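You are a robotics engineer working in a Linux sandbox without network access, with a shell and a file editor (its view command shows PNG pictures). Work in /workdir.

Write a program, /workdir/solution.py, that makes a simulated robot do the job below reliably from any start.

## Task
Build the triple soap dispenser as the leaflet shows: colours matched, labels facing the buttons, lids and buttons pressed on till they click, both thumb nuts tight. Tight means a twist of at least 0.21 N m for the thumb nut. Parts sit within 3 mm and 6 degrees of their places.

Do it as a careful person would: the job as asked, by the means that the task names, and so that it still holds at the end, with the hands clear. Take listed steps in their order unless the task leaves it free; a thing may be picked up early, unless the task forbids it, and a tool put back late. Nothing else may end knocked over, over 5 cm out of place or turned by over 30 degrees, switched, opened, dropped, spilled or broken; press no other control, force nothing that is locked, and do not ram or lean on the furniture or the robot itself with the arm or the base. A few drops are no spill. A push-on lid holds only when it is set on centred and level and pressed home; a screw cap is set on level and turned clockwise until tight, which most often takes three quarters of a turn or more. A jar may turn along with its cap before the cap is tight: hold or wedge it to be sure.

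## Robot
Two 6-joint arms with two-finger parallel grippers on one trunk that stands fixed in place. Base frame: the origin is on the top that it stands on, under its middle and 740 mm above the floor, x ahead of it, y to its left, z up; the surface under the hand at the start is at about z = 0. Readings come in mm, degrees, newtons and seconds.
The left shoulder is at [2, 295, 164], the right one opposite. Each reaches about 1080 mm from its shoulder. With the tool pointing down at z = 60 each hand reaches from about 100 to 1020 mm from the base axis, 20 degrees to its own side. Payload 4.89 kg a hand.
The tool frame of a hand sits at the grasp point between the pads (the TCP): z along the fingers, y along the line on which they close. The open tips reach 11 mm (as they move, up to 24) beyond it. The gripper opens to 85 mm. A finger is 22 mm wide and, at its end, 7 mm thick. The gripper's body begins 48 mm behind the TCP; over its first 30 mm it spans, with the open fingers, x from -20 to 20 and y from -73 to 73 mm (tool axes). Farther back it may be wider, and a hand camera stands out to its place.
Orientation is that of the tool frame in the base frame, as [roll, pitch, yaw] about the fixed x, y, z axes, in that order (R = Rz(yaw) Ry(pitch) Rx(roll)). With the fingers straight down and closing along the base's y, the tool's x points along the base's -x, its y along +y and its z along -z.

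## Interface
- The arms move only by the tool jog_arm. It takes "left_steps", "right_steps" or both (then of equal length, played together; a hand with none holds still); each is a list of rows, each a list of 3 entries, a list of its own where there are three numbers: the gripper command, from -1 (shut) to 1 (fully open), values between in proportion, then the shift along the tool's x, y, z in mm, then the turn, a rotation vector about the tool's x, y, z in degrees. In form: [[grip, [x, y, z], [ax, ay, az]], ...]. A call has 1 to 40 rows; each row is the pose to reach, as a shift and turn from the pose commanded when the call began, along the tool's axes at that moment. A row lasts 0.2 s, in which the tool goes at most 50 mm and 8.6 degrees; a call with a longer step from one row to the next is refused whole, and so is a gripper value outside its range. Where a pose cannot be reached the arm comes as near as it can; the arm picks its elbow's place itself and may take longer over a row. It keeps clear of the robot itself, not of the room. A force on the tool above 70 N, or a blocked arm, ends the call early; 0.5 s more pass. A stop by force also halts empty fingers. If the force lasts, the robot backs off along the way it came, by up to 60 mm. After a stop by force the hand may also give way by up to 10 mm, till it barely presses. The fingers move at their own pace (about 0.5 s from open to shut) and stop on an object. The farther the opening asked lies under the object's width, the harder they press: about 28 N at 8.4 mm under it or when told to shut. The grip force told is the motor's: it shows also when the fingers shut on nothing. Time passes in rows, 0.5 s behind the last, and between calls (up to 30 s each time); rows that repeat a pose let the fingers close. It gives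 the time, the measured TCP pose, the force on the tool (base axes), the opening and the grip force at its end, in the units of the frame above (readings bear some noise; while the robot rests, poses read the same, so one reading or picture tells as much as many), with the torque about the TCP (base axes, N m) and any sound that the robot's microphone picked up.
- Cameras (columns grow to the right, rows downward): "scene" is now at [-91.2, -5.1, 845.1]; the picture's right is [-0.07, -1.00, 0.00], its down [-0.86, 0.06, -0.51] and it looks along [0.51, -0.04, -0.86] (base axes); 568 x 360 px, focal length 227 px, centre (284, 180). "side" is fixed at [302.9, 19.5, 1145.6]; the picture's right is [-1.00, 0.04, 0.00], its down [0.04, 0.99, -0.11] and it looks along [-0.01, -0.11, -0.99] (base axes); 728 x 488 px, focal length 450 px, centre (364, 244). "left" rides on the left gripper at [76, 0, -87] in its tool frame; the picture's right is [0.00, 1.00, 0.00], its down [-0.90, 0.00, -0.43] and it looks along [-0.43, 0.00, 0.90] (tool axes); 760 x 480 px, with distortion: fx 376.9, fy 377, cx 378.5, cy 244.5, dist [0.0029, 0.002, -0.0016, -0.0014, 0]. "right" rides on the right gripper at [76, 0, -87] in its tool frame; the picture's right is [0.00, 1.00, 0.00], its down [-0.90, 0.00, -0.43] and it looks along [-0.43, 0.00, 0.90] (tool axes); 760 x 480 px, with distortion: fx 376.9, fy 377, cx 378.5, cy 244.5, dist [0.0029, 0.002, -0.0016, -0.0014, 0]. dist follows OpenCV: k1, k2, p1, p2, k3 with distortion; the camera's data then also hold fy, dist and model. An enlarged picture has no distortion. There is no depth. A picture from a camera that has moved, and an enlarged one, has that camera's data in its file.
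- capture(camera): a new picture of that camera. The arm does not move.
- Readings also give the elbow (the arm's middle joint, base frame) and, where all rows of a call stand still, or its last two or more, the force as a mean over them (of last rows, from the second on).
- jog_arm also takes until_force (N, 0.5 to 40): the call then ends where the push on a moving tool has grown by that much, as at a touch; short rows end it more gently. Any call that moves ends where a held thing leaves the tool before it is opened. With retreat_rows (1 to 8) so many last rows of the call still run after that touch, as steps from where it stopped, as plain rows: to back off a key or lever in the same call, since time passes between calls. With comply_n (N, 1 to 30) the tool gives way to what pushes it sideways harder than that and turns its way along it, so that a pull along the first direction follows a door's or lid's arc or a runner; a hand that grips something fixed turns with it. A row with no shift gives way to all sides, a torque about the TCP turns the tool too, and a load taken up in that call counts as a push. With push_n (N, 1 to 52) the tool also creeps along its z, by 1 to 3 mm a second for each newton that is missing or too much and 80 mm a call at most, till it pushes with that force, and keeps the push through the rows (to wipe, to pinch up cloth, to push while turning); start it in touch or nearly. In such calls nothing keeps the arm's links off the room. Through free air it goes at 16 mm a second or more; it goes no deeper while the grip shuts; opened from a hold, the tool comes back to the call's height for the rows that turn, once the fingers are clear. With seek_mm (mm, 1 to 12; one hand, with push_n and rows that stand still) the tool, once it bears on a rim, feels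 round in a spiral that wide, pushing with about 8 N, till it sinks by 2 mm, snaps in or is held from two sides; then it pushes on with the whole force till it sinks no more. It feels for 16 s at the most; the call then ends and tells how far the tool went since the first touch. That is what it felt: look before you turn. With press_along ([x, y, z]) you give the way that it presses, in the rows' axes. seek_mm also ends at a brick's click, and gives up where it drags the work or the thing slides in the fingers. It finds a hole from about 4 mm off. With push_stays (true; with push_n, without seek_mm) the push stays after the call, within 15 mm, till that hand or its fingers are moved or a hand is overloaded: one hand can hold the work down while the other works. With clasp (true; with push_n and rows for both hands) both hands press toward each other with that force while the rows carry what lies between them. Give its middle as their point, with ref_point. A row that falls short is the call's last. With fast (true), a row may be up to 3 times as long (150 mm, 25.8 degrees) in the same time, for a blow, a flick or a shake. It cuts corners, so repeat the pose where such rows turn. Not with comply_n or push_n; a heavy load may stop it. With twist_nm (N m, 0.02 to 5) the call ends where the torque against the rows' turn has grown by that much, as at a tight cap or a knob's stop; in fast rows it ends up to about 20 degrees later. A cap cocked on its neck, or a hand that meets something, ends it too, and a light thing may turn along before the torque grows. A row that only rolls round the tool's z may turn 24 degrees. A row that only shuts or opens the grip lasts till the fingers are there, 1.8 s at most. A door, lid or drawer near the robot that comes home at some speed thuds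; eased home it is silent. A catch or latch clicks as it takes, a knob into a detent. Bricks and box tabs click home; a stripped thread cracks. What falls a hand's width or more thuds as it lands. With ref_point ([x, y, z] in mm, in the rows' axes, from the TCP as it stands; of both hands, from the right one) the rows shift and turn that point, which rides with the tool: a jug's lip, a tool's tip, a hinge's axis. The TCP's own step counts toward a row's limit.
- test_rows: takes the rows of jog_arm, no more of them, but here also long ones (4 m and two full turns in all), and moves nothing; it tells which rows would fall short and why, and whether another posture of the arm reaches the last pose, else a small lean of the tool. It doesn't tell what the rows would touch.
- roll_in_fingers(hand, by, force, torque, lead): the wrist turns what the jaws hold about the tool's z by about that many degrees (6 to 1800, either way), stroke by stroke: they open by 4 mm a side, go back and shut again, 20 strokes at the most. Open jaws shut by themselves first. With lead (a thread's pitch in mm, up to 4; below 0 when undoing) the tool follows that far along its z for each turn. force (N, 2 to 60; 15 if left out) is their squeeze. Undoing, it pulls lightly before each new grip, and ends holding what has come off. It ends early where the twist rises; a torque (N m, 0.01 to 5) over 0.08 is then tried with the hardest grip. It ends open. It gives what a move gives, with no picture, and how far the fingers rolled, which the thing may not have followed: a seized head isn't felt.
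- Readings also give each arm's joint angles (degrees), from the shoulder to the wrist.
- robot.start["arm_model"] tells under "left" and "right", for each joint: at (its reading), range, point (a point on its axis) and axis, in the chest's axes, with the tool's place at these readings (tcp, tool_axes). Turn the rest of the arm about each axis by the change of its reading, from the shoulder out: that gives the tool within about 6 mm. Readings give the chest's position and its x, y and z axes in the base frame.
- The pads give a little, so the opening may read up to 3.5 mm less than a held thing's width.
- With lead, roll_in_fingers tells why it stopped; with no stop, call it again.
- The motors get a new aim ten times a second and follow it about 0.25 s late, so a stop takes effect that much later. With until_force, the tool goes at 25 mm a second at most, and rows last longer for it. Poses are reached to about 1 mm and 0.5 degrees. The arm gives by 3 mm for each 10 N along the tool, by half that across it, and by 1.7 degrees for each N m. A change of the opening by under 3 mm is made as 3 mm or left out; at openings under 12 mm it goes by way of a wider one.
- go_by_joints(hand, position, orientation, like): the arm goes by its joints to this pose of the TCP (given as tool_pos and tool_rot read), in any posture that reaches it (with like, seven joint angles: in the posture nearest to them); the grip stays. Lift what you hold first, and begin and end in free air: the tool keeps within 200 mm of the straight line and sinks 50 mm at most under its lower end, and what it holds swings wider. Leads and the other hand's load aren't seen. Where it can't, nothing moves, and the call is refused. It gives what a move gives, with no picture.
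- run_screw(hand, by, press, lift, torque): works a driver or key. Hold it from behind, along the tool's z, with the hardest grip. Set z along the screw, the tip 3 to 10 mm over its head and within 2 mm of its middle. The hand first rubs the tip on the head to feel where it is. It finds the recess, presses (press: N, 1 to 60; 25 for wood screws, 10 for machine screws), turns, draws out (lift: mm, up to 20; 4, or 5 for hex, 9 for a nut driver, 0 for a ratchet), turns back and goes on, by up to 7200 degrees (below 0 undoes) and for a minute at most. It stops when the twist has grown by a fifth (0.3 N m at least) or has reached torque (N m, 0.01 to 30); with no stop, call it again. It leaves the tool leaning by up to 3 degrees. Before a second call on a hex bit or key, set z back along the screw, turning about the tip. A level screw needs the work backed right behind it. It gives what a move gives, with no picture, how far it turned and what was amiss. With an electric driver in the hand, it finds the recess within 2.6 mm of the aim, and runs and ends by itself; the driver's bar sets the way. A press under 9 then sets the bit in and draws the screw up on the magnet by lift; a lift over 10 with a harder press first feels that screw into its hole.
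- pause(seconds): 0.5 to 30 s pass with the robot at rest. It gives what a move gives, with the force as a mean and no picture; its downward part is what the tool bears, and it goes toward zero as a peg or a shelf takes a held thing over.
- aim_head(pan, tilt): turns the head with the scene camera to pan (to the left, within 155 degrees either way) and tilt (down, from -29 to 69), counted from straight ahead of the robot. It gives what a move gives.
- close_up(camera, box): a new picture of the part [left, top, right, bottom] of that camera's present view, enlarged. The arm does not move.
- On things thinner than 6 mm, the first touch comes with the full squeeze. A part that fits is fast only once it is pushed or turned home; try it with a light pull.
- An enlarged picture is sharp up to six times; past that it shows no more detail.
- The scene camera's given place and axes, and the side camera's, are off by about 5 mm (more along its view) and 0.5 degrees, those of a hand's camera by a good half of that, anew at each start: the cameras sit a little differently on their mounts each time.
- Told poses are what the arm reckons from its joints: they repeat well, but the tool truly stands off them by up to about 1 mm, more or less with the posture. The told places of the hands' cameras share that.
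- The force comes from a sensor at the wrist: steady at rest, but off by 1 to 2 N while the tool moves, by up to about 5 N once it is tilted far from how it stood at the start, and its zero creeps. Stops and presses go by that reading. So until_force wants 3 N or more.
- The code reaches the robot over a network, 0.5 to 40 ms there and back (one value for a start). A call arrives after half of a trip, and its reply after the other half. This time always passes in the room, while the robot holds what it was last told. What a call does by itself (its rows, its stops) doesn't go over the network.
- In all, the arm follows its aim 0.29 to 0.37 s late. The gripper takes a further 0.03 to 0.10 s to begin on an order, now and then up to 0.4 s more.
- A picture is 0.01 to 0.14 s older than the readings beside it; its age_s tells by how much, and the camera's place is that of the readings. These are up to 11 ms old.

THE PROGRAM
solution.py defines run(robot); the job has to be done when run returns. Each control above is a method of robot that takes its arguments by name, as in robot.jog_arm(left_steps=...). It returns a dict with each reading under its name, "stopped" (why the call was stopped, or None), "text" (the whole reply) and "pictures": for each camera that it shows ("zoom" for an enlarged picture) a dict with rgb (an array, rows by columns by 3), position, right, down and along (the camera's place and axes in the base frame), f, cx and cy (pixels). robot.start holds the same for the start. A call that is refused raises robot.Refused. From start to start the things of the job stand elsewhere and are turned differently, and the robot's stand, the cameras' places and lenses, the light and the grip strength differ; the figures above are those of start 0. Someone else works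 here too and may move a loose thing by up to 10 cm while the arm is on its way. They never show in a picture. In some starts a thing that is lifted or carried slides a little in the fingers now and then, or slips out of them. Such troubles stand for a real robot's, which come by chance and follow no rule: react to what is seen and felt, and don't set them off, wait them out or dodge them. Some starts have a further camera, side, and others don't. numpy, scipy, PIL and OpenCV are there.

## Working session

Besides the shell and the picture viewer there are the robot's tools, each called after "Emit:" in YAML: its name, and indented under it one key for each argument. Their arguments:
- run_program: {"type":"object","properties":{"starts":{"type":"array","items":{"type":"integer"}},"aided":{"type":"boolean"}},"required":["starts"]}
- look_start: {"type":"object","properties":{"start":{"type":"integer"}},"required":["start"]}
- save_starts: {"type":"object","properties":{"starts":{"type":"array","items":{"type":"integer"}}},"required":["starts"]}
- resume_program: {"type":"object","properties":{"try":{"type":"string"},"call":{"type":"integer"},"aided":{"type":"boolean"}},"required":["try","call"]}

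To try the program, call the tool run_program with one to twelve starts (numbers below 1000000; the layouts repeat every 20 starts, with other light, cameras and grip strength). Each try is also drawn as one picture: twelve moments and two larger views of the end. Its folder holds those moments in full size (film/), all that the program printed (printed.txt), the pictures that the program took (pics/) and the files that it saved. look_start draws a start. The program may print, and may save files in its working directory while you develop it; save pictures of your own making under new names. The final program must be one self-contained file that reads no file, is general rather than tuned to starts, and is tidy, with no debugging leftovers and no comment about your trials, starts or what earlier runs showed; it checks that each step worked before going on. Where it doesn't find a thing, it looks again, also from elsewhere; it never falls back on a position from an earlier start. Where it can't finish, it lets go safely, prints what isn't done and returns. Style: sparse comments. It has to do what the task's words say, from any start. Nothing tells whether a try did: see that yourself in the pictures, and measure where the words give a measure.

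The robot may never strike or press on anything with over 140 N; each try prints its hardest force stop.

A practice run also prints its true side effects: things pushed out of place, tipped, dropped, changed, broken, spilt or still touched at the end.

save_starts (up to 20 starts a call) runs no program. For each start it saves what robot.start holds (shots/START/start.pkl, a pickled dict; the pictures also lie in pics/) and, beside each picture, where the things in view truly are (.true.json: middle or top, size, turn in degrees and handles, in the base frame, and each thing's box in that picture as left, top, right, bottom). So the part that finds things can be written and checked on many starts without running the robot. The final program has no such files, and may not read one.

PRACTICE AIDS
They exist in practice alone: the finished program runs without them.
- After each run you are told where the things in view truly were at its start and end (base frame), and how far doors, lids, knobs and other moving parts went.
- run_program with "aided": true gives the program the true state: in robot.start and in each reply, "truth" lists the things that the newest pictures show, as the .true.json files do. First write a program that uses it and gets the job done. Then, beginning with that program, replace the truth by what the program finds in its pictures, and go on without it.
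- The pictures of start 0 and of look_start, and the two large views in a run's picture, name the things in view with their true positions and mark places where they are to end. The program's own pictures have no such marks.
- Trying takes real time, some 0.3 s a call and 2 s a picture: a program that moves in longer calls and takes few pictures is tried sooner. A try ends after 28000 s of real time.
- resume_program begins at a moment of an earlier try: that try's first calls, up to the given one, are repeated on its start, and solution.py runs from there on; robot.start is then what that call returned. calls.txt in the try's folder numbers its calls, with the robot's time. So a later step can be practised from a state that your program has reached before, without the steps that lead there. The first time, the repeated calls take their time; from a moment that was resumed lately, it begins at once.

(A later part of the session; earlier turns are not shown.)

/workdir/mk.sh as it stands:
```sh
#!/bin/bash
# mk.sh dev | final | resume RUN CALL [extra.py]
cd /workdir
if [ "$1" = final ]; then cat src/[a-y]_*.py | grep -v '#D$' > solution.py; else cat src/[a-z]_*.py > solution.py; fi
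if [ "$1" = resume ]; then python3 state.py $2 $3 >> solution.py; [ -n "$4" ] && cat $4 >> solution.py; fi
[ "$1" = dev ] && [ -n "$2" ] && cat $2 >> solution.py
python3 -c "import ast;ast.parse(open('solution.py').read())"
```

```bash
cd /workdir && cat src/g_steps.py src/z_debug.py
```

```text
# ---------------------------------------------------------------- the job

class Job:
    def __init__(self, robot):
        readings = dict(robot.start)
        self.arms = [Arm(robot, side, readings) for side in ("left", "right")]
        self.scene = Scene(self.arms)
        self.pilot = Pilot(self.scene)
        self.arm = self.arms[0]  # the one at work
        self.done = 0
        self.misses = 0

    # ------------------------------------------------------------ looking

    def survey(self):
        for arm in sorted(self.arms, key=lambda arm: -abs(arm.aim[1, 3])):
            self.pilot.park(arm)
        for arm in reversed(self.arms):
            views = []
            for place in ([420, 0, 330], [440, arm.sign * 310, 420]):
                self.pilot.travel(arm, pointing_down(place, 0, 22))
                views.append(arm.look())
            fingers = gripper_shape(round(arm.opening, 1))[:-3]
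            for view in views:
                view.T, view.hands = arm.camera, []
            T, rating = max((fit(views, fingers, pose(shift), [3, 3, 3, 0.05, 0.02, 0.2], (4, 2, 1),
                                 about=arm.camera[:3, 3], count=500)
                             for shift in itertools.product((-6, -2, 2, 6), (-6, -2, 2, 6), (-8, 0, 8))), key=lambda f: f[1])
            arm.mount = inv(arm.camera) @ inv(T) @ arm.camera
            arm.gains = colour_gains(views[1])
            note('mount', arm.side, rating, arm.mount[:3, 3], turn_of(arm.mount), arm.gains, arm.opening)  #D
            LOG.append(('cal', (arm.side, arm.mount, arm.gains, arm.camera), None))  #D
            for view in views:
                view.T, view.hands, view.maps = view.told @ arm.mount, placed(fingers, view.tool), {}
                view.rgb *= np.float32(arm.gains)
            arm.wall = table_edge(views[1], arm.sign)
            self.scene.track_frame(views[0])
            self.scene.take_stock(arm, views[1], fallen=False)

    def look_about(self):
        """Pictures from many places, the working arm's side first."""
        places = [(440, 310, 420, 0), (420, 0, 330, 0), (380, 200, 260, 0), (380, 380, 260, 0), (280, 0, 300, 0),
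                  (420, 130, 280, 80), (440, 0, 280, 150), (380, 300, 260, -70), (520, 350, 260, 0)]
        for (x, y, z, yaw), arm in itertools.product(places, self.arms[::self.arm.sign]):
            T = pointing_down([x, arm.sign * y, z], -arm.sign * yaw, 22)
            if arm.room(T) > 8:
                arm.grip = arm.grip if arm.holding else 1.0
                self.pilot.travel(arm, T)
                yield arm, arm.look()

    def locate_frame(self):
        if not any(self.scene.track_frame(view) for _, view in self.look_about()):
            raise Trouble("the frame is nowhere to be seen")

    def search(self, kind, colour):
        """A loose part of that sort; looks about if none is known."""
        views = self.look_about()
        while True:
            parts = [part for part in self.scene.loose if (part.kind, part.colour) == (kind, colour)]
            for part in sorted(parts, key=lambda part: (not part.sure, tilt_of(part.T) > 20)):
                if self.examine(part):
                    return part
                self.scene.loose.remove(part)
            arm, view = next(views, (None, None))
            if not view:
                raise Trouble("it is nowhere to be seen")
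            if norm((view.eye - self.scene.frame[:3, 3])[:2]) < 150:
                self.scene.track_frame(view)
            self.scene.take_stock(arm, view)

    def views_of(self, part):
        """Slanting close pictures of a loose part from up to four sides."""
        clouds, place = self.scene.obstacles(), part.middle()
        for arm in self.pilot.by_nearness(place):
            poses = [next((T for T in (pointing_down(place + z * UP, yaw, lean) @ pose([back, 0, 0])
                                       for z, back, lean in ((110, 60, 0), (90, 10, 0), (110, 0, 15), (220, 60, 0)))
                           if self.pilot.cost(arm, T, 85, clouds) < 30), None) for yaw in (0, 90, 180, -90)]
            poses = [T for T in poses if T is not None]
            if len(poses) > 1:
                arm.grip = 1.0
                for T in poses:
                    if self.pilot.can_descend(arm, T):
                        self.pilot.travel(arm, T)
                        yield arm.look(apply(part.T, part.corners), 25)
                return

    def examine(self, part):
        """Makes sure how a loose part lies and where its label is; tells whether it is really there."""
        views, more = [], self.views_of(part)
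        if not part.sure:
            views = list(more)
            if not views or self.scene.settle(part, views) < 0.45:
                return False
            part.sure, part.labelled = True, part.kind != "tank"
        while not part.labelled and tilt_of(part.T) < 20:
            angle = label_turn(views, part.colour, part.T, self.scene.bodies(part))
            note('label', angle)  #D
            if angle is not None:
                part.T, part.labelled = part.T @ pose(yaw=angle), True
            else:
                views.append(next(more, None))
                if not views[-1] or self.scene.measure(part, views[-1]) < 0.45:
                    return False
        return True

    # ------------------------------------------------------------ taking and putting

    def pick(self, part, move):
        arm, scene = self.arm, self.scene

        def goal(height):
            return raised(part.T @ move.grasp, height)

        arm.grip = (move.width + 14) / 42.5 - 1
        self.pilot.travel(arm, goal(max(245 - goal(0)[2, 3], 60)))
        scene.take_stock(arm, arm.look())
        if part not in scene.loose or self.pilot.cost(arm, goal(0), move.width + 14, scene.obstacles(part)) == np.inf:
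            raise Trouble("things have been moved")
        arm.go(goal(60))
        if scene.measure(part, arm.look(apply(part.T, part.corners), 12)) < 0.45:
            scene.loose.remove(part)
            raise Trouble("it is not where it was")
        part.sure = False
        over = apply(part.T, part.corners)[:, 2].max() - apply(goal(0), [0, 0, tip_reach(move.width)])[2] + 12
        if arm.line(arm.toward(goal(min(over, 55))), 15) or arm.sink((arm.tool - goal(0))[2, 3], 4, 6):
            if (arm.tool - goal(0))[2, 3] > 2:
                raise Trouble("the fingers met something")
            arm.play([raised(arm.aim, 2)])
        arm.open(0)
        note('grip', arm.opening, (arm.tool - goal(0))[:3, 3])  #D
        if abs(arm.opening - move.width) > 3:
            arm.open(move.width + 14)
            raise Trouble("the grip missed")
        arm.holding, arm.held, arm.span = part, inv(arm.tool) @ part.T, arm.opening
        arm.held[1, 3] = 0
        scene.loose.remove(part)
        if part.kind == "nozzle" and tilt_of(part.T) < 20 and part.T[2, 3] < 15:
            scene.holders.append(part.T[:3, 3])
        self.misses = 0
        arm.go(raised(arm.aim, 60), step=15)
        scene.track_held(arm, arm.look(apply(arm.tool @ arm.held, part.corners)), fresh=True)

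    def let_go(self, zero):
        arm = self.arm
        if norm(arm.force - zero) > 4:
            arm.bear_down(1.5, zero)
        arm.holding = None
        arm.open(arm.span + 8)
        arm.go(raised(arm.aim, 45), step=15)

    def set_down(self, ends):
        arm, part = self.arm, self.arm.holding
        end = self.pilot.best_end(arm, ends)
        self.pilot.travel(arm, raised(end @ inv(arm.held), 45))
        self.scene.track_held(arm, arm.look(apply(arm.tool @ arm.held, part.corners), 12))
        arm.line(arm.toward(raised(end @ inv(arm.held), 36)), 5)
        zero = arm.force
        arm.sink(44, 2.5, 4)
        part.sure = max(tilt_of(part.T), tilt_of(end)) < 10
        part.T = pose([*(arm.tool @ arm.held - end)[:2, 3], 0]) @ end
        note('move', part.kind, (arm.tool @ arm.held - end)[:3, 3])  #D
        self.scene.loose.insert(0, part)
        self.scene.holders = [place for place in self.scene.holders if norm(place - end[:3, 3]) > 10]
        self.let_go(zero)

    def put_aside(self):
        """Sets the held part down on a clear spot, the way up that it was taken."""
        part = self.arm.holding
        stands = tilt_of(part.T) < 20
        spots = self.scene.holders * (part.kind == "nozzle" and stands) or self.pilot.free_spots(part)
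        self.set_down([part.spun(part.laid(np.eye(3) if stands else part.T[:3, :3], spot), yaw)
                       for spot in spots for yaw in range(0, 360, 30)])

    def lower(self, level, push, zero):
        """Feels the held part down until the tool is at that level."""
        arm = self.arm

        def left():
            return arm.tool[2, 3] - level

        arm.sink(left() + 3)
        note('touch', left(), arm.force - zero)  #D
        lowest, idle, centre = left(), 0, arm.aim
        nudges = [radius * way for radius in (1.5, 3.0) for way in COMPASS[::4]]
        while left() > 1.3 and idle < 4 + len(nudges) and not arm.slipped:
            if idle < 4:
                arm.bear_down(push, zero)
                centre = arm.aim
            else:
                arm.play([pose([*nudges[idle - 4], 0]) @ centre])
            idle += 1
            if left() < lowest - 0.7:
                lowest, idle = left(), 0
            note('more', left(), arm.force - zero, idle)  #D
        if idle > 4:
            arm.play([centre])

    def insert(self, place):
        arm, scene, part = self.arm, self.scene, self.arm.holding
        entry = part.spec.entry
        ends = [scene.frame @ pose(place, yaw=a) for a in range(0, 360, part.spec.period)]
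        seat = inv(scene.frame) @ self.pilot.best_end(arm, ends)

        def goal(height):
            return raised(scene.frame @ seat @ inv(arm.held), height)

        self.pilot.travel(arm, goal(max(STUD_TOP + 20 - place[2], 60)))
        before = goal(0)
        if not scene.track_frame(arm.look()):
            self.locate_frame()
        if norm((arm.aim - goal(0))[:2, 3]) > 8 or norm(turn_of(inv(before) @ goal(0))) > 5:
            raise Trouble("the frame has been moved")
        scene.track_held(arm, arm.look(apply(arm.tool @ arm.held, part.corners), 12))
        arm.go(goal(entry + 14), step=20)
        view = arm.look(np.r_[apply(arm.tool @ arm.held, part.corners), apply(scene.frame @ seat, part.corners)], 15)
        zero, arm.heard = arm.force, ""
        scene.track_held(arm, view)
        if not scene.track_frame(view, close=True):
            raise Trouble("its seat is not where it was")
        for height in (9, 4):
            arm.line(arm.toward(goal(entry + height)), 5, until_force=8)
        note('hover', (inv(scene.frame @ seat) @ arm.tool @ arm.held)[:3, 3], zero)  #D
        self.lower(goal(THREAD * (part.kind == "nut"))[2, 3], part.spec.push, zero)
        note('down', (inv(scene.frame @ seat) @ arm.tool @ arm.held)[:3, 3])  #D
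        if (arm.tool - goal(0))[2, 3] > entry - 2.5:
            raise Trouble("it does not go in")
        part.T = seat
        scene.fitted.append(part)
        self.let_go(zero)

    # ------------------------------------------------------------ making fast

    def press(self, part, most):
        """Presses a fitted part down with the finger tips; gives how far its top then stands above its place."""
        arm, opening = self.arm, 42 * (part.kind == "tank")
        height, clouds = part.height + tip_reach(opening), self.scene.obstacles(part)
        poses = [self.scene.frame @ part.T @ pointing_down([0, 0, height], yaw) @ pose([shift, 0, 0])
                 for yaw in part.spec.grip_yaws for shift in part.spec.grip_shifts]
        arm, T = min(itertools.product(self.arms, poses), key=lambda o: self.pilot.cost(*o, opening, clouds)
                     + norm(turn_of(inv(o[0].aim) @ o[1])) + 300 * (o[0] is not self.arm))
        arm.grip = opening / 42.5 - 1
        self.pilot.travel(arm, raised(T, part.spec.entry + 8))
        arm.line(arm.toward(raised(T, part.spec.entry + 3)), 5)
        zero = arm.force
        arm.sink(part.spec.entry + 8, 3)
        note('top', (arm.tool - T)[:3, 3], arm.opening)  #D
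        for _ in range(20):
            felt, rise = arm.bear_down(most + 3, zero), (arm.tool - T)[2, 3]
            note('press', rise, felt, arm.heard)  #D
            home = self.clicked() if part.kind in ("lid", "button") else rise < 1.2 and felt > 12
            if home or felt > most or rise < -4:
                break
        arm.go(raised(T, 30), step=15)
        return rise

    def clicked(self):
        return any("snap" in arm.heard or "click" in arm.heard for arm in self.arms)

    def screw(self, part):
        """Runs the nut down in long strokes, then tightens it by feel."""
        arm, scene, wide = self.arm, self.scene, part.spec.width + 10

        def upright(roll):
            centre = apply(scene.frame @ part.T, [0, 0, 6 + tip_reach(part.spec.width)])
            return pose(centre, arm.unrolled(centre, -UP) @ turn([0, 0, roll]))

        def take(roll):
            arm.spin(roll - arm.roll(arm.aim))
            arm.line(arm.toward(upright(roll)), 5)
            zeros = arm.force, arm.torque
            arm.open(0)
            if abs(arm.opening - part.spec.width) > 3:
                arm.open(wide)
                scene.fitted.remove(part)
                raise Trouble("it is not on its stud")
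            arm.line(raised(arm.aim, -2), 5)
            return zeros

        arm.grip = wide / 42.5 - 1
        start = upright(arm.roll(arm.aim))
        self.pilot.travel(arm, raised(start, 40))
        arm.line(arm.toward(raised(start, 30)), 10)
        if arm.sink(30, 4):
            raise Trouble("the fingers met something")
        for _ in range(12):
            zero, felt, stiff = take(-165)[0], [], None
            while len(felt) < 2 and not stiff:
                stiff = arm.spin(165, twist_nm=0.12)
                felt.append((arm.tool - upright(0))[:3, 3] + 0.1 * (arm.force - zero))
                note('half', felt[-1], arm.force - zero, arm.torque[2], arm.opening, bool(stiff), arm.heard)  #D
            scene.frame = pose([*np.mean(felt, 0)[:2], 0]) @ scene.frame
            arm.open(wide)
            if stiff and (scene.rise(arm, part) or 0) > 4:  # cocked on the thread
                take(165)
                arm.spin(-330)
                arm.open(wide)
            elif stiff:
                zero, twist = take(-100)[1], 0.0
                for _ in range(20):
                    arm.spin(3)
                    twist = (arm.torque - zero)[2]
                    note('twist', twist, arm.heard)  #D
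                    if twist > TIGHT:
                        break
                arm.open(wide)
                if twist > TIGHT:
                    return
        raise Trouble("it does not get tight")

    def secure(self, part):
        """Brings a part that has been put in its seat home, and checks that it is."""
        if part.kind == "nut":
            return self.screw(part)
        snaps = part.kind in ("lid", "button")
        if snaps or part.kind == "valve":
            rise = self.press(part, 55)
        else:
            rise = self.scene.rise(self.arm, part)
            if rise is None or abs(rise) > 2:
                rise = self.press(part, 15)
        note('home', abs(rise) < 2.5 and (not snaps or self.clicked()), rise)  #D
        if abs(rise) > 2.5:
            self.scene.fitted.remove(part)
            if rise > 0:
                part.T, part.sure = raised(self.scene.frame @ part.T, rise), False
                self.scene.loose.insert(0, part)
            raise Trouble("it does not sit in its place")
        if snaps and not self.clicked():
            raise Trouble("it has not clicked")

    # ------------------------------------------------------------ the steps in their order

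    def advance(self, kind, colour, place):
        """Does the next thing that this step needs; tells whether the step is done."""
        scene = self.scene
        if len(scene.fitted) > self.done:
            scene.track_frame(self.arm.look())
        else:
            if self.arm.holding and self.misses > 1:
                self.put_aside()
            if not self.arm.holding:
                part = self.search(kind, colour)
                plan = self.pilot.plan_fitting(part, scene.frame @ pose(place))
                self.arm, move = plan or self.pilot.plan_restaging(part)
                self.pick(part, move)
                if not plan:
                    self.set_down(move.ends)
                    return False
            self.insert(place)
        self.secure(scene.fitted[-1])
        return True

    def back_off(self):
        self.misses += 1
        self.arm.call("pause", seconds=1.0)
        for arm in self.arms:
            arm.aim = arm.tool
            if arm.aim[2, 3] < 260:
                arm.line(raised(arm.aim, 50), 10)
            if arm.holding and arm.slipped:
                arm.holding = None

    def build(self):
        if self.scene.frame is None:
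            self.survey()
        if self.scene.frame is None:
            self.locate_frame()
        for arm in self.arms:
            arm.leaflet = self.scene.frame[0, 3] + 150
        for kind, colour, place in STEPS[self.done:]:
            why = None
            for arm in self.arms:
                arm.heard = ""
            for _ in range(10):
                note('=====', kind, colour, place)  #D
                try:
                    if self.advance(kind, colour, place):
                        break
                except Trouble as trouble:
                    note('TROUBLE', trouble)  #D
                    why = trouble
                    self.back_off()
            else:
                raise Trouble(f"{name_of(kind, colour)}: {why or 'it does not stay upright'}")
            self.done += 1

    def withdraw(self):
        if self.arm.holding:
            self.put_aside()
        for arm in self.arms[::self.arm.sign]:
            self.pilot.park(arm)


def name_of(kind, colour):
    return f"{colour} {kind}" if colour else kind


def run(robot):
    job = Job(robot)
    for work in (job.build, job.withdraw):
        try:
            work()
        except (Trouble, robot.Refused) as trouble:
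            print("Stopped:", trouble)
    if job.done < len(STEPS):
        print("Not done:", ", ".join(name_of(*step[:2]) for step in STEPS[job.done:]))
    else:
        print("The dispenser is built.")


# ---- development only
import pickle as _pk, time as _tm, traceback as _tb, base64 as _b64
LOG = []
_J = []
def _pack(x):
    if isinstance(x, Part): return ('#part', {k: _pack(v) for k, v in x.__dict__.items() if k not in ('shape', 'spec', 'cloud', 'corners')})
    if isinstance(x, View): return ('#view', {k: v for k, v in x.__dict__.items() if k not in ('rgb', 'maps', 'hands')})
    if isinstance(x, Arm): return ('#arm', {k: _pack(v) for k, v in x.__dict__.items() if k not in ('robot', 'readings')})
    if isinstance(x, list): return [_pack(v) for v in x]
    return copy.deepcopy(x)
def _unpack(x, robot, readings):
    if isinstance(x, list): return [_unpack(v, robot, readings) for v in x]
    if isinstance(x, tuple) and len(x) == 2 and isinstance(x[0], str) and x[0][:1] == '#':
        d = {k: _unpack(v, robot, readings) for k, v in x[1].items()}
        o = Part(d['kind'], d['colour'], d['T']) if x[0] == '#part' else object.__new__(View if x[0] == '#view' else Arm)
        o.__dict__.update(d)
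        if x[0] == '#arm': o.robot, o.readings = robot, readings
        return o
    return copy.deepcopy(x)
def _restore(state, robot, readings):
    S = {k: _unpack(v, robot, readings) for k, v in state.items()}
    job = object.__new__(Job); job.arms = S['arms']; job.scene = sc = Scene(job.arms); job.pilot = Pilot(sc)
    for k in list(sc.__dict__):
        if k in S: setattr(sc, k, S[k])
    job.done, job.misses, job.arm = S.get('done', len(sc.fitted)), S.get('misses', 0), job.arms[S.get('armi', int(len(sc.fitted) > 8))]
    if 'done' not in S:
        sc.holders = [h for h in sc.holders if all(norm(p.T[:3, 3] - h) > 10 for p in sc.loose)]
        for p in sc.loose: p.sure = True
        for a in job.arms: a.leaflet = 450 if sc.frame is None else sc.frame[0, 3] + 150; a.span = a.holding.spec.width if a.holding else 0
    return job
def _snap():
    if _J:
        j = _J[0]
        LOG.append(('state', {**{k: _pack(v) for k, v in j.scene.__dict__.items()}, 'done': j.done, 'misses': j.misses, 'armi': j.arms.index(j.arm)}, None))
def note(*a):
    s = ' '.join(np.array2string(x, precision=2, suppress_small=True) if isinstance(x, np.ndarray) else f'{x:.2f}' if isinstance(x, float) else str(x) for x in a)
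    LOG.append(('note', s, None))
    if a[0] == '=====': _snap()
class _Rec:
    def __init__(s, r): s.r = r; s.start = r.start; s.Refused = r.Refused; s.n = 0; s.keep('start', {}, r.start)
    def keep(s, name, k, rep):
        LOG.append((name, k, {a: (b if a != 'pictures' else {c: {x: y for x, y in p.items() if x != 'rgb'} for c, p in b.items()}) for a, b in rep.items()}))
    def __getattr__(s, name):
        def f(**k):
            if name in ('capture', 'close_up'): _snap()
            try: rep = getattr(s.r, name)(**k)
            except s.Refused as e:
                LOG.append(('refused', str(e), None)); raise
            s.keep(name, k, rep); return rep
        return f
STATE = None
def _main(job):
    for work in (job.build, job.withdraw):
        try: work()
        except Trouble as t: print('Stopped:', t)
    print('done', job.done)
def run(robot):
    t = _tm.time(); robot = _Rec(robot)
    try:
        _J.append(Job(robot) if STATE is None else _restore(_pk.loads(_b64.b64decode(STATE)), robot, dict(robot.start)))
        _main(_J[0])
    except Exception as e: note("CRASH", _tb.format_exc()); print("CRASH", repr(e))
    finally:
        _pk.dump(LOG, open('log.pkl', 'wb')); print('real', round(_tm.time() - t), 'cpu', round(_tm.process_time()))
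```

```bash
cd /workdir && sed -n 85,135p src/f_job.py && ./mk.sh dev && cat ev.py notes.py brief.py show.py
```

```text
# ---------------------------------------------------------------- what is where

class Scene:
    def __init__(self, arms):
        self.arms = arms
        self.frame = None
        self.trays, self.holders = [], []
        self.loose = []
        self.fitted = []  # their poses are relative to the frame

    def assembly(self, without=None):
        return FRAME + [(solid.moved(part.T), material) for part in self.fitted if part is not without
                        for solid, material in part.shape]

    def bodies(self, without=None, frame=True):
        found = placed(self.assembly(without), self.frame) if frame and self.frame is not None else []
        for part in self.loose:
            found += placed(part.shape, part.T) if part is not without else []
        for arm in self.arms:
            found += placed(arm.holding.shape, arm.tool @ arm.held) if arm.holding not in (None, without) else []
        return found + [(HOLDER, None, pose(place)) for place in self.holders]

    def obstacles(self, without=None):
        clouds = [apply(part.T, part.cloud) for part in self.loose if part is not without]
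        clouds += [surface_points(HOLDER) + place for place in self.holders]
        for T, half in self.trays:
            edge = np.linspace([-1, 1], [1, 1], 100)
            rim = np.r_[edge, -edge, edge[:, ::-1], -edge[:, ::-1]] * (half - 2)
            clouds.append(apply(T, np.c_[rim, np.full(400, TRAY_RIM)]))
        if self.frame is not None:
            clouds += [apply(self.frame, surface_points(solid)) for solid, _ in FRAME]
            clouds += [apply(self.frame @ part.T, part.cloud) for part in self.fitted if part is not without]
        return clouds

    def tray_depth(self, points):
        """How far the points lie inside a tray's edge."""
        depths = [(half - abs(apply(inv(T), points)[..., :2])).min(-1) for T, half in self.trays]
        return np.max(depths + [np.full(np.shape(points)[:-1], -200.0)], 0)

    def floor(self, place):
        return TRAY if len(self.trays) < 2 or self.tray_depth(place) > 0 else 0.0

    def rests(self, part, fallen, place):
        """For each way in which the part may rest at that place, its poses at all headings."""
        level = place[2] if place[2] > DECK - 2 else self.floor(place)
        ways = [((0, 0), level)] + [(fall, level) for fall in part.spec.falls] * fallen
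        if part.kind == "bar":
            ways = [((0, 0), level + BAR_REST)] + ways * fallen
        yaws = range(0, 180, 2 if part.kind == "bar" else 10)
        return [[part.laid(turn([0, 0, yaw]) @ turn([*fall, 0]), z * UP)
# ev.py RUNGLOB : troubles and slides
import pickle,sys,glob,re,numpy as np
for run in sorted(glob.glob('/workdir/runs/'+sys.argv[1])):
    L=pickle.load(open(run+'/log.pkl','rb'));n=-1;p=-1;print('#',run.split('/')[-1]);step=''
    for e in L:
        if e[2] is not None:
            n+=1;p+=e[0] in('capture','close_up')
            if e[2].get('heard') and 'snap' not in e[2]['heard']: print(f' c{n} {step} heard',e[2]['heard'])
        if e[0]!='note': continue
        t=' '.join(e[1].replace('[',' ').replace(']',' ').split());w=t.split()
        if w[0]=='=====': step=' '.join(w[1:3]).replace(' None','')
        if w[0] in('TROUBLE','CRASH','gone','move') or (w[0]=='slid' and float(w[1])>.06) or (w[0] in('home','tight') and w[1]!='True') or (w[0] in('held','offset') and float(w[1])<.5): print(f' c{n} p{p} {step}:',t[-600:] if w[0]=='CRASH' else t[:150])
import pickle,sys,glob,re
for run in sorted(glob.glob('/workdir/runs/'+sys.argv[1])):
    L=pickle.load(open(run+'/log.pkl','rb'));n=-1;t=0;p=-1;print('#',run.split('/')[-1])
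    for e in L:
        if e[2] is not None: n+=1;t=e[2].get('clock',t);p+=e[0] in('capture','close_up')
        if e[0] in('note','refused') and (len(sys.argv)<3 or re.search(sys.argv[2],e[1])):
            print(f'c{n} p{p} t{t:.0f}',' | '.join(l for l in re.sub(' +',' ',e[1]).split('\n') if not re.match('chest|head|.*joint|.*elbow',l)))
import pickle,sys,glob,re
# last line of each run of equal tags
for run in sorted(glob.glob('/workdir/runs/'+sys.argv[1])):
    L=pickle.load(open(run+'/log.pkl','rb'));print('#',run[-12:]);n=-1;out=[]
    for e in L:
        n+=e[2] is not None
        if e[0]=='note' and re.search(sys.argv[2],e[1]):
            t=re.sub(r'\[ ','[',re.sub(' +',' ',e[1]));t=re.sub(r'(\.\d)\d',r'\1',t);tag=t.split()[0]
            if out and out[-1][0]==tag: out[-1]=(tag,t,n)
            else: out.append((tag,t,n))
    print(''.join((f'\nc{n} '+t[6:].split('[')[0] if tag=='=====' else ' | '+t) for tag,t,n in out))
# show.py RUN:pic ... : pictures with the state's outlines (before the update; with + after track_held)
from dev import *
ims=[];cache={};VERBOSE[0]=1
sc=float(sys.argv[1])
for a in sys.argv[2:]:
    run,p=a.split(':')
    if run not in cache: cache[run]=moments('*'+run if '_' not in run else run)
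    m=cache[run][int(p.rstrip('+-'))];job,arm,v=revive(m)
    if p[-1]=='+': job.track_held(arm,v)
    items=[(q.shape,q.T) for q in job.loose]+([(arm.holding.shape,v.tool@arm.held)] if arm.holding else [])
    ims.append(draw(v,items if p[-1]!='-' else [],label=a[-9:]))
sheet(ims,'/tmp/a.png',int(1.9/sc),sc)
```

Emit:
run_program:
  starts: [101,104,107,108,109,111]
  aided: true

```text
start 101: the program ran to its end; ended at 739 s after 490 calls; force stops 0; side effects: none; picture: runs/018_start101/film.png
truly, at the start (base frame, mm): dispenser frame middle [345.0, -36.0, 97.0], turned -14.0 degrees; dispenser nozzle middle [374.0, 414.0, 26.0], turned -93.0 degrees; rubber valve middle [289.0, 418.0, 20.0], turned -93.0 degrees; soap tank middle [469.0, 323.0, 40.0], turned -93.0 degrees; dispenser nozzle middle [370.0, 328.0, 26.0], turned -93.0 degrees; rubber valve middle [285.0, 332.0, 20.0], turned -93.0 degrees; soap tank middle [465.0, 237.0, 40.0], turned -93.0 degrees; dispenser nozzle middle [365.0, 242.0, 26.0], turned -93.0 degrees; rubber valve middle [280.0, 246.0, 20.0], turned -93.0 degrees; soap tank middle [474.0, 409.0, 40.0], turned -93.0 degrees; lock bar middle [487.0, -344.0, 17.0], turned -88.0 degrees; tank lid middle [415.0, -433.0, 16.0], turned -88.0 degrees; push button middle [338.0, -437.0, 17.0], turned -88.0 degrees; tank lid middle [408.0, -262.0, 16.0], turned -88.0 degrees; push button middle [335.0, -351.0, 17.0], turned -88.0 degrees; tank lid middle [412.0, -347.0, 16.0], turned -88.0 degrees
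truly, at the end (base frame, mm): dispenser frame middle [345.0, -36.0, 97.0], turned -14.0 degrees; dispenser nozzle middle [277.0, -19.0, 72.0], turned 178.0 degrees; rubber valve middle [277.0, -19.0, 91.0], turned -167.0 degrees; soap tank middle [278.0, -18.0, 114.0], turned -15.0 degrees; dispenser nozzle middle [344.0, -36.0, 72.0], turned -154.0 degrees; rubber valve middle [345.0, -36.0, 92.0], turned -123.0 degrees; soap tank middle [345.0, -36.0, 114.0], turned -14.0 degrees; dispenser nozzle middle [412.0, -53.0, 72.0], turned -137.0 degrees; rubber valve middle [413.0, -54.0, 92.0], turned -122.0 degrees; soap tank middle [446.0, 286.0, 40.0], turned 180.0 degrees; lock bar middle [487.0, -344.0, 17.0], turned -88.0 degrees; tank lid middle [415.0, -433.0, 16.0], turned -88.0 degrees; push button middle [338.0, -437.0, 17.0], turned -88.0 degrees; tank lid middle [408.0, -262.0, 16.0], turned -88.0 degrees; push button middle [335.0, -351.0, 17.0], turned -88.0 degrees; tank lid middle [412.0, -347.0, 16.0], turned -88.0 degrees
Stopped: blue tank: the hand has no room to put it there
done 8
real 884 cpu 165

start 104: the program ran to its end; ended at 3766 s after 1831 calls; force stops 0; side effects: none; picture: runs/018_start104/film.png
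truly, at the start (base frame, mm): dispenser frame middle [416.0, -34.0, 97.0], turned -95.0 degrees; dispenser nozzle middle [353.0, 373.0, 26.0], turned -100.0 degrees; rubber valve middle [270.0, 387.0, 20.0], turned -100.0 degrees; soap tank middle [437.0, 270.0, 40.0], turned -100.0 degrees; dispenser nozzle middle [338.0, 288.0, 26.0], turned -100.0 degrees; rubber valve middle [255.0, 303.0, 20.0], turned -100.0 degrees; soap tank middle [422.0, 186.0, 40.0], turned -100.0 degrees; dispenser nozzle middle [323.0, 203.0, 26.0], turned -100.0 degrees; rubber valve middle [240.0, 218.0, 20.0], turned -100.0 degrees; soap tank middle [452.0, 355.0, 40.0], turned -100.0 degrees; lock bar middle [472.0, -384.0, 17.0], turned -100.0 degrees; tank lid middle [384.0, -456.0, 16.0], turned -100.0 degrees; push button middle [308.0, -443.0, 17.0], turned -100.0 degrees; tank lid middle [413.0, -286.0, 16.0], turned -100.0 degrees; push button middle [322.0, -358.0, 17.0], turned -100.0 degrees; tank lid middle [398.0, -371.0, 16.0], turned -100.0 degrees
truly, at the end (base frame, mm): dispenser frame middle [416.0, -34.0, 97.0], turned -95.0 degrees; dispenser nozzle middle [415.0, -34.0, 72.0], turned -165.0 degrees; rubber valve middle [415.0, -35.0, 92.0], turned -144.0 degrees; soap tank middle [422.0, 36.0, 114.0], turned -95.0 degrees; dispenser nozzle middle [409.0, -104.0, 72.0], turned -63.0 degrees; rubber valve middle [422.0, 35.0, 92.0], turned -73.0 degrees; soap tank middle [415.0, -34.0, 114.0], turned -95.0 degrees; dispenser nozzle middle [421.0, 36.0, 72.0], turned -135.0 degrees; rubber valve middle [409.0, -104.0, 91.0], turned -61.0 degrees; soap tank middle [452.0, 355.0, 40.0], turned -100.0 degrees; lock bar middle [472.0, -384.0, 17.0], turned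 -100.0 degrees; tank lid middle [384.0, -456.0, 16.0], turned -100.0 degrees; push button middle [308.0, -443.0, 17.0], turned -100.0 degrees; tank lid middle [413.0, -286.0, 16.0], turned -100.0 degrees; push button middle [322.0, -358.0, 17.0], turned -100.0 degrees; tank lid middle [398.0, -371.0, 16.0], turned -100.0 degrees
Stopped: blue tank: it is nowhere to be seen
done 8
real 2841 cpu 498

start 107: the program ran to its end; ended at 1400 s after 916 calls; force stops 0; side effects: none; picture: runs/018_start107/film.png
truly, at the start (base frame, mm): dispenser frame middle [324.0, -25.0, 97.0], turned 172.0 degrees; dispenser nozzle middle [291.0, 375.0, 26.0], turned -87.0 degrees; rubber valve middle [206.0, 371.0, 20.0], turned -87.0 degrees; soap tank middle [396.0, 295.0, 40.0], turned -87.0 degrees; dispenser nozzle middle [296.0, 290.0, 26.0], turned -87.0 degrees; rubber valve middle [211.0, 285.0, 20.0], turned -87.0 degrees; soap tank middle [401.0, 209.0, 40.0], turned -87.0 degrees; dispenser nozzle middle [301.0, 204.0, 26.0], turned -87.0 degrees; rubber valve middle [216.0, 199.0, 20.0], turned -87.0 degrees; soap tank middle [391.0, 381.0, 40.0], turned -87.0 degrees; lock bar middle [438.0, -301.0, 17.0], turned -91.0 degrees; tank lid middle [362.0, -386.0, 16.0], turned -91.0 degrees; push button middle [285.0, -386.0, 17.0], turned -91.0 degrees; tank lid middle [364.0, -214.0, 16.0], turned -91.0 degrees; push button middle [286.0, -300.0, 17.0], turned -91.0 degrees; tank lid middle [363.0, -300.0, 16.0], turned -91.0 degrees
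truly, at the end (base frame, mm): dispenser frame middle [325.0, -27.0, 97.0], turned 173.0 degrees; dispenser nozzle middle [395.0, -36.0, 72.0], turned 161.0 degrees; rubber valve middle [256.0, -18.0, 92.0], turned -95.0 degrees; soap tank middle [395.0, -36.0, 114.0], turned 173.0 degrees; dispenser nozzle middle [255.0, -18.0, 72.0], turned -139.0 degrees; rubber valve middle [326.0, -27.0, 92.0], turned -93.0 degrees; soap tank middle [325.0, -27.0, 114.0], turned 173.0 degrees; dispenser nozzle middle [326.0, -27.0, 72.0], turned -123.0 degrees; rubber valve middle [395.0, -36.0, 93.0], turned 100.0 degrees; soap tank middle [256.0, -18.0, 114.0], turned 173.0 degrees; lock bar middle [326.0, -26.0, 173.0], turned -7.0 degrees; tank lid middle [395.0, -36.0, 156.0], turned -97.0 degrees; push button middle [400.0, 11.0, 91.0], turned -7.0 degrees; tank lid middle [325.0, -27.0, 156.0], turned -97.0 degrees; push button middle [331.0, 19.0, 91.0], turned 173.0 degrees; tank lid middle [256.0, -18.0, 156.0], turned -97.0 degrees
done 18
real 1701 cpu 240

start 108: the program ran to its end; ended at 772 s after 485 calls; force stops 0; side effects: none; picture: runs/018_start108/film.png
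truly, at the start (base frame, mm): dispenser frame middle [350.0, -31.0, 97.0], turned -159.0 degrees; dispenser nozzle middle [353.0, 348.0, 26.0], turned -94.0 degrees; rubber valve middle [268.0, 355.0, 20.0], turned -94.0 degrees; soap tank middle [446.0, 255.0, 40.0], turned -94.0 degrees; dispenser nozzle middle [346.0, 263.0, 26.0], turned -94.0 degrees; rubber valve middle [261.0, 269.0, 20.0], turned -94.0 degrees; soap tank middle [439.0, 169.0, 40.0], turned -94.0 degrees; dispenser nozzle middle [339.0, 177.0, 26.0], turned -94.0 degrees; rubber valve middle [255.0, 183.0, 20.0], turned -94.0 degrees; soap tank middle [452.0, 341.0, 40.0], turned -94.0 degrees; lock bar middle [464.0, -297.0, 17.0], turned -86.0 degrees; tank lid middle [395.0, -388.0, 16.0], turned -86.0 degrees; push button middle [318.0, -393.0, 17.0], turned -86.0 degrees; tank lid middle [383.0, -216.0, 16.0], turned -86.0 degrees; push button middle [313.0, -307.0, 17.0], turned -86.0 degrees; tank lid middle [389.0, -302.0, 16.0], turned -86.0 degrees
truly, at the end (base frame, mm): dispenser frame middle [350.0, -31.0, 97.0], turned -159.0 degrees; dispenser nozzle middle [349.0, -31.0, 72.0], turned -177.0 degrees; rubber valve middle [284.0, -55.0, 93.0], turned -133.0 degrees; soap tank middle [416.0, -6.0, 114.0], turned -159.0 degrees; dispenser nozzle middle [284.0, -55.0, 72.0], turned 151.0 degrees; rubber valve middle [415.0, -6.0, 92.0], turned -105.0 degrees; soap tank middle [429.0, 225.0, 40.0], turned -105.0 degrees; dispenser nozzle middle [415.0, -6.0, 72.0], turned -104.0 degrees; rubber valve middle [349.0, -31.0, 92.0], turned -133.0 degrees; soap tank middle [452.0, 341.0, 40.0], turned -94.0 degrees; lock bar middle [464.0, -297.0, 17.0], turned -86.0 degrees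; tank lid middle [395.0, -388.0, 16.0], turned -86.0 degrees; push button middle [318.0, -393.0, 17.0], turned -86.0 degrees; tank lid middle [383.0, -216.0, 16.0], turned -86.0 degrees; push button middle [313.0, -307.0, 17.0], turned -86.0 degrees; tank lid middle [389.0, -302.0, 16.0], turned -86.0 degrees
Stopped: red tank: it does not stay upright
done 7
real 957 cpu 202

start 109: the program ran to its end; ended at 1385 s after 881 calls; force stops 0; side effects: none; picture: runs/018_start109/film.png
truly, at the start (base frame, mm): dispenser frame middle [368.0, -38.0, 97.0], turned 34.0 degrees; dispenser nozzle middle [369.0, 369.0, 26.0], turned -100.0 degrees; rubber valve middle [286.0, 383.0, 20.0], turned -100.0 degrees; soap tank middle [453.0, 267.0, 40.0], turned -100.0 degrees; dispenser nozzle middle [355.0, 284.0, 26.0], turned -100.0 degrees; rubber valve middle [271.0, 299.0, 20.0], turned -100.0 degrees; soap tank middle [438.0, 182.0, 40.0], turned -100.0 degrees; dispenser nozzle middle [340.0, 199.0, 26.0], turned -100.0 degrees; rubber valve middle [256.0, 214.0, 20.0], turned -100.0 degrees; soap tank middle [468.0, 352.0, 40.0], turned -100.0 degrees; lock bar middle [456.0, -336.0, 17.0], turned -87.0 degrees; tank lid middle [385.0, -426.0, 16.0], turned -87.0 degrees; push button middle [308.0, -429.0, 17.0], turned -87.0 degrees; tank lid middle [377.0, -254.0, 16.0], turned -87.0 degrees; push button middle [304.0, -343.0, 17.0], turned -87.0 degrees; tank lid middle [381.0, -340.0, 16.0], turned -87.0 degrees
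truly, at the end (base frame, mm): dispenser frame middle [368.0, -38.0, 97.0], turned 34.0 degrees; dispenser nozzle middle [310.0, -77.0, 72.0], turned -125.0 degrees; rubber valve middle [368.0, -38.0, 91.0], turned -142.0 degrees; soap tank middle [310.0, -78.0, 114.0], turned 34.0 degrees; dispenser nozzle middle [426.0, 1.0, 72.0], turned -111.0 degrees; rubber valve middle [310.0, -78.0, 92.0], turned 159.0 degrees; soap tank middle [368.0, -39.0, 114.0], turned 34.0 degrees; dispenser nozzle middle [368.0, -38.0, 72.0], turned -96.0 degrees; rubber valve middle [427.0, 1.0, 92.0], turned 174.0 degrees; soap tank middle [427.0, 1.0, 114.0], turned 34.0 degrees; lock bar middle [368.0, -39.0, 173.0], turned -146.0 degrees; tank lid middle [310.0, -78.0, 156.0], turned -56.0 degrees; push button middle [336.0, -116.0, 91.0], turned 34.0 degrees; tank lid middle [368.0, -39.0, 156.0], turned -56.0 degrees; push button middle [394.0, -77.0, 91.0], turned 34.0 degrees; tank lid middle [427.0, 1.0, 156.0], turned -56.0 degrees
Stopped: the right arm stopped on its way: out of reach
done 18
real 1678 cpu 237

start 111: the program ran to its end; ended at 762 s after 489 calls; force stops 0; side effects: none; picture: runs/018_start111/film.png
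truly, at the start (base frame, mm): dispenser frame middle [346.0, -4.0, 97.0], turned -16.0 degrees; dispenser nozzle middle [322.0, 380.0, 26.0], turned -82.0 degrees; rubber valve middle [238.0, 369.0, 20.0], turned -82.0 degrees; soap tank middle [432.0, 309.0, 40.0], turned -82.0 degrees; dispenser nozzle middle [333.0, 295.0, 26.0], turned -82.0 degrees; rubber valve middle [249.0, 284.0, 20.0], turned -82.0 degrees; soap tank middle [444.0, 223.0, 40.0], turned -82.0 degrees; dispenser nozzle middle [345.0, 210.0, 26.0], turned -82.0 degrees; rubber valve middle [261.0, 199.0, 20.0], turned -82.0 degrees; soap tank middle [421.0, 394.0, 40.0], turned -82.0 degrees; lock bar middle [465.0, -295.0, 17.0], turned -76.0 degrees; tank lid middle [413.0, -397.0, 16.0], turned -76.0 degrees; push button middle [339.0, -416.0, 17.0], turned -76.0 degrees; tank lid middle [370.0, -231.0, 16.0], turned -76.0 degrees; push button middle [317.0, -333.0, 17.0], turned -76.0 degrees; tank lid middle [392.0, -314.0, 16.0], turned -76.0 degrees
truly, at the end (base frame, mm): dispenser frame middle [346.0, -4.0, 97.0], turned -16.0 degrees; dispenser nozzle middle [278.0, 15.0, 72.0], turned -171.0 degrees; rubber valve middle [279.0, 15.0, 92.0], turned -98.0 degrees; soap tank middle [278.0, 14.0, 114.0], turned -15.0 degrees; dispenser nozzle middle [413.0, -24.0, 72.0], turned -143.0 degrees; rubber valve middle [414.0, -24.0, 92.0], turned -158.0 degrees; soap tank middle [346.0, -4.0, 114.0], turned -15.0 degrees; dispenser nozzle middle [346.0, -4.0, 72.0], turned -130.0 degrees; rubber valve middle [346.0, -4.0, 91.0], turned -113.0 degrees; soap tank middle [429.0, 255.0, 40.0], turned 180.0 degrees; lock bar middle [465.0, -295.0, 17.0], turned -76.0 degrees; tank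 lid middle [413.0, -397.0, 16.0], turned -76.0 degrees; push button middle [339.0, -416.0, 17.0], turned -76.0 degrees; tank lid middle [370.0, -231.0, 16.0], turned -76.0 degrees; push button middle [317.0, -333.0, 17.0], turned -76.0 degrees; tank lid middle [392.0, -314.0, 16.0], turned -76.0 degrees
Stopped: blue tank: the hand has no room to put it there
done 8
real 917 cpu 165
```

```bash
cd /workdir && python3 ev.py '018*' | cut -c1-150 | awk 'BEGIN{n=0} /^#/{n=0} {if(n++<16)print}'; python3 notes.py '018*10[148]' 'plan|=====.*tank|label|lies' | grep -A14 -E '^#|tank' | cut -c1-170 | awk 'BEGIN{n=0} /^#/{n=0} {if(n++<22)print}'
```

```text
# 018_start101
 c249 p53 tank yellow: TROUBLE the hand has no room to put it there
 c252 p53 tank yellow: TROUBLE the hand has no room to put it there
 c260 p54 tank yellow: move tank 0.92 0.69 0.65
 c368 p79 tank blue: TROUBLE the hand has no room to put it there
 c371 p79 tank blue: TROUBLE the hand has no room to put it there
 c379 p80 tank blue: move tank 0.51 -0.81 0.63
 c395 p83 tank blue: TROUBLE the hand has no room to put it there
 c398 p83 tank blue: TROUBLE the hand has no room to put it there
 c406 p84 tank blue: move tank 0.03 0.72 0.31
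 c422 p87 tank blue: TROUBLE the hand has no room to put it there
 c425 p87 tank blue: TROUBLE the hand has no room to put it there
 c433 p88 tank blue: move tank 0.12 -0.51 0.44
 c449 p91 tank blue: TROUBLE the hand has no room to put it there
 c452 p91 tank blue: TROUBLE the hand has no room to put it there
 c460 p92 tank blue: move tank 0.67 0.84 0.59
# 018_start104
 c15 p3 : gone button red 0.02 0.51
 c397 p85 tank blue: gone lid blue 0.21 0.42
 c409 p88 tank blue: gone lid blue 0.17 0.43
 c417 p90 tank blue: gone lid blue 0.03 0.47
 c462 p101 tank blue: TROUBLE it is nowhere to be seen
 c478 p105 tank blue: gone lid blue 0.07 0.56
 c559 p124 tank blue: gone lid blue 0.05 0.44
 c567 p126 tank blue: gone lid blue 0.02 0.48
 c613 p137 tank blue: TROUBLE it is nowhere to be seen
 c627 p141 tank blue: gone lid blue 0.08 0.56
 c765 p173 tank blue: TROUBLE it is nowhere to be seen
 c775 p176 tank blue: gone lid blue 0.18 0.40
 c918 p209 tank blue: TROUBLE it is nowhere to be seen
 c1066 p245 tank blue: TROUBLE it is nowhere to be seen
 c1152 p265 tank blue: gone lid blue 0.23 0.42
# 018_start107
 c237 p50 tank yellow: TROUBLE it is not where it was
 c683 p136 nut: move nut 0.42 -0.6 0.22
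 c813 p147 nut: move nut 0.24 -0.46 0.26
# 018_start108
 c23 p8 nozzle: gone lid red 0.11 0.43
 c291 p61 tank red: move tank 0.23 -0.33 0.47
 c312 p65 tank red: move tank -0.39 -0.48 0.55
 c333 p69 tank red: move tank -0.25 -0.3 0.58
 c355 p73 tank red: move tank -0.36 -1.09 0.47
 c376 p77 tank red: move tank 0.15 0.25 0.41
 c397 p81 tank red: move tank -0.07 0.03 0.38
 c418 p85 tank red: move tank 1.29 -0.03 0.27
 c439 p89 tank red: move tank 0.06 -1.24 0.51
 c460 p93 tank red: move tank 0.09 -0.41 0.38
 c481 p97 tank red: move tank -0.17 -0.11 0.46
# 018_start109
 c245 p50 tank yellow: TROUBLE the hand has no room to put it there
 c248 p50 tank yellow: TROUBLE the hand has no room to put it there
 c256 p51 tank yellow: move tank -0.19 0.06 0.01
 c347 p72 tank blue: TROUBLE the hand has no room to put it there
 c350 p72 tank blue: TROUBLE the hand has no room to put it there
 c358 p73 tank blue: move tank 0.65 0.99 0.04
 c656 p127 nut: move nut -0.07 0.48 0.19
 c780 p138 nut: move nut 0.41 -0.1 0.17
# 018_start111
 c243 p50 tank yellow: TROUBLE the hand has no room to put it there
 c246 p50 tank yellow: TROUBLE the hand has no room to put it there
 c254 p51 tank yellow: move tank 0.74 -0.19 0.57
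 c367 p77 tank blue: TROUBLE the hand has no room to put it there
 c370 p77 tank blue: TROUBLE the hand has no room to put it there
 c378 p78 tank blue: move tank -0.97 0.3 0.3
 c394 p81 tank blue: TROUBLE the hand has no room to put it there
 c397 p81 tank blue: TROUBLE the hand has no room to put it there
 c405 p82 tank blue: move tank -0.51 -0.04 0.6
 c421 p85 tank blue: TROUBLE the hand has no room to put it there
 c424 p85 tank blue: TROUBLE the hand has no room to put it there
 c432 p86 tank blue: move tank 0.42 -0.05 0.63
 c448 p89 tank blue: TROUBLE the hand has no room to put it there
 c451 p89 tank blue: TROUBLE the hand has no room to put it there
 c459 p90 tank blue: move tank 0.05 -0.04 0.7
# 018_start101
c22 p9 t43 plan left 0.00 54.78 -4.94 58.23 to tilt 0.00 [275.77 -18.38 50.17]
c51 p17 t96 plan left 0.00 35.95 7.05 97.29 to tilt 0.00 [344.51 -37.15 49.91]
c79 p24 t140 plan left 0.00 55.09 6.79 105.67 to tilt 0.00 [412.48 -54.69 49.91]
c111 p31 t184 plan left 15.00 16.16 4.16 39.15 to tilt 0.00 [276.7 -19.6 75.74]
c149 p37 t242 plan left 0.00 21.29 27.37 21.05 to tilt 0.00 [344.69 -36.37 76.07]
c188 p43 t297 plan left 0.00 20.84 5.90 52.51 to tilt 0.00 [412.47 -54.38 75.91]
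c230 p49 t356 ===== tank yellow [-70.0, 0, 78.0]
c230 p49 t356 label None
c235 p50 t362 label 270
c236 p50 t362 plan left 0.00 11.91 -81.81 17.10 to tilt 0.00 [276.67 -19.47 77.97]
c251 p53 t385 ===== tank yellow [-70.0, 0, 78.0]
c254 p53 t389 ===== tank yellow [-70.0, 0, 78.0]
c263 p54 t406 plan left 0.00 4.92 0.91 112.72 to tilt 0.00 [276.67 -19.47 77.97]
c290 p61 t448 ===== tank red [0.0, 0, 78.0]
c290 p61 t448 label None
c296 p62 t455 label None
c312 p66 t481 lies 0.78 t0 h0 z40; 0.74 t0 h-49 z40; 0.69 t180 h87 z40; 0.64 t180 h137 z40; 0.25 t85 h87 z31; 0.24 t90 h-94 z30;
c312 p66 t481 label 270
c313 p66 t481 plan left 0.00 8.15 86.06 17.09 to tilt 0.00 [344.31 -36.71 78.05]
c340 p73 t525 ===== tank blue [70.0, 0, 78.0]
c353 p76 t544 lies 0.76 t0 h0 z40; 0.72 t0 h-173 z41; 0.67 t180 h-3 z40; 0.63 t180 h10 z41; 0.22 t90 h87 z30; 0.22 t90 h-3 z30;
# 018_start104
c19 p6 t43 plan left 0.00 55.26 -2.00 62.41 to tilt 0.00 [423.84 34.05 49.9 ]
c48 p14 t97 plan left 0.00 36.09 1.94 28.65 to tilt 0.00 [416.03 -34.94 50.11]
c76 p21 t142 plan left 0.00 54.44 0.25 77.76 to tilt 0.00 [ 410.15 -104.78 49.89]
c113 p28 t194 plan left 0.00 30.78 -25.55 14.69 to tilt 0.00 [423.59 36.17 75.8 ]
c155 p34 t253 plan left 15.00 17.08 30.99 31.78 to tilt 0.00 [417.11 -33.2 76.04]
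c196 p40 t313 plan left 15.00 18.26 -14.21 56.79 to tilt 0.00 [ 409.52 -104.54 76.08]
c236 p46 t373 ===== tank yellow [-70.0, 0, 78.0]
c236 p46 t373 label None
c240 p47 t379 label 180
c241 p47 t379 plan left 0.00 6.64 -82.34 78.15 to tilt 0.00 [423.45 35.65 77.92]
c268 p54 t421 ===== tank red [0.0, 0, 78.0]
c268 p54 t421 label None
c272 p55 t427 label 180
c273 p55 t427 plan left 0.00 4.73 85.25 86.04 to tilt 0.00 [416.76 -32.67 77.86]
c300 p62 t471 ===== tank blue [70.0, 0, 78.0]
c313 p65 t490 lies 0.33 t2 h-55 z42; 0.30 t178 h131 z42; 0.30 t178 h131 z42; 0.30 t178 h131 z42; 0.30 t180 h80 z40; 0.30 t180 h80 z40;
c339 p72 t543 lies 0.34 t2 h-47 z41; 0.34 t2 h-47 z41; 0.33 t179 h85 z42; 0.33 t179 h84 z42; 0.33 t0 h0 z40; 0.33 t0 h0 z40;
c360 p76 t588 lies 0.35 t179 h86 z42; 0.35 t179 h86 z42; 0.35 t179 h86 z42; 0.34 t1 h-96 z42; 0.31 t180 h80 z40; 0.31 t180 h80 z40;
c387 p83 t637 lies 0.36 t179 h74 z42; 0.36 t179 h74 z42; 0.36 t179 h73 z42; 0.35 t1 h-105 z42; 0.31 t180 h80 z40; 0.28 t180 h80 z40;
c435 p95 t762 lies 0.38 t1 h-46 z42; 0.37 t0 h0 z41; 0.36 t179 h147 z42; 0.36 t179 h147 z42; 0.33 t180 h79 z40; 0.33 t180 h79 z40;
c457 p100 t808 lies 0.36 t1 h-113 z41; 0.35 t179 h74 z41; 0.35 t179 h75 z42; 0.35 t179 h75 z42; 0.30 t0 h0 z40; 0.30 t180 h80 z40;
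# 018_start108
c20 p7 t44 plan left 0.00 54.80 -5.30 105.69 to tilt 0.00 [416.59 -7. 50.28]
c50 p16 t99 plan left 15.00 57.25 -1.21 76.48 to tilt 0.00 [350.66 -31.18 50.1 ]
c78 p23 t144 plan left 0.00 56.53 -4.47 103.18 to tilt 0.00 [284.52 -56.54 50.39]
c112 p30 t195 plan left 0.00 23.00 -5.18 31.51 to tilt 0.00 [415.21 -7.42 76.24]
c155 p36 t256 plan left 25.00 40.34 3.53 88.97 to tilt 0.00 [350.64 -31.53 76.08]
c195 p42 t317 plan left 15.00 16.20 3.33 29.16 to tilt 0.00 [284.57 -56.74 76.41]
c236 p48 t380 ===== tank yellow [-70.0, 0, 78.0]
c236 p48 t380 label None
c240 p49 t385 label 270
c241 p49 t385 plan left 0.00 9.16 -90.16 17.22 to tilt 0.00 [416.31 -7.21 78.08]
c268 p56 t428 ===== tank red [0.0, 0, 78.0]
c268 p56 t428 label None
c272 p57 t433 label 90
c273 p57 t433 plan left 0.00 0.59 -11.93 48.86 to tilt 0.00 [430. 225. 4.]
c293 p61 t470 ===== tank red [0.0, 0, 78.0]
c294 p61 t470 plan left 0.00 0.39 5.84 61.30 to tilt 0.00 [430. 225. 4.]
c314 p65 t504 ===== tank red [0.0, 0, 78.0]
c315 p65 t504 plan left 0.00 0.39 5.80 61.92 to tilt 0.00 [430. 225. 4.]
c336 p69 t538 ===== tank red [0.0, 0, 78.0]
c337 p69 t538 plan left 0.00 0.39 5.83 61.79 to tilt 0.00 [430. 225. 4.]
c357 p73 t571 ===== tank red [0.0, 0, 78.0]
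```

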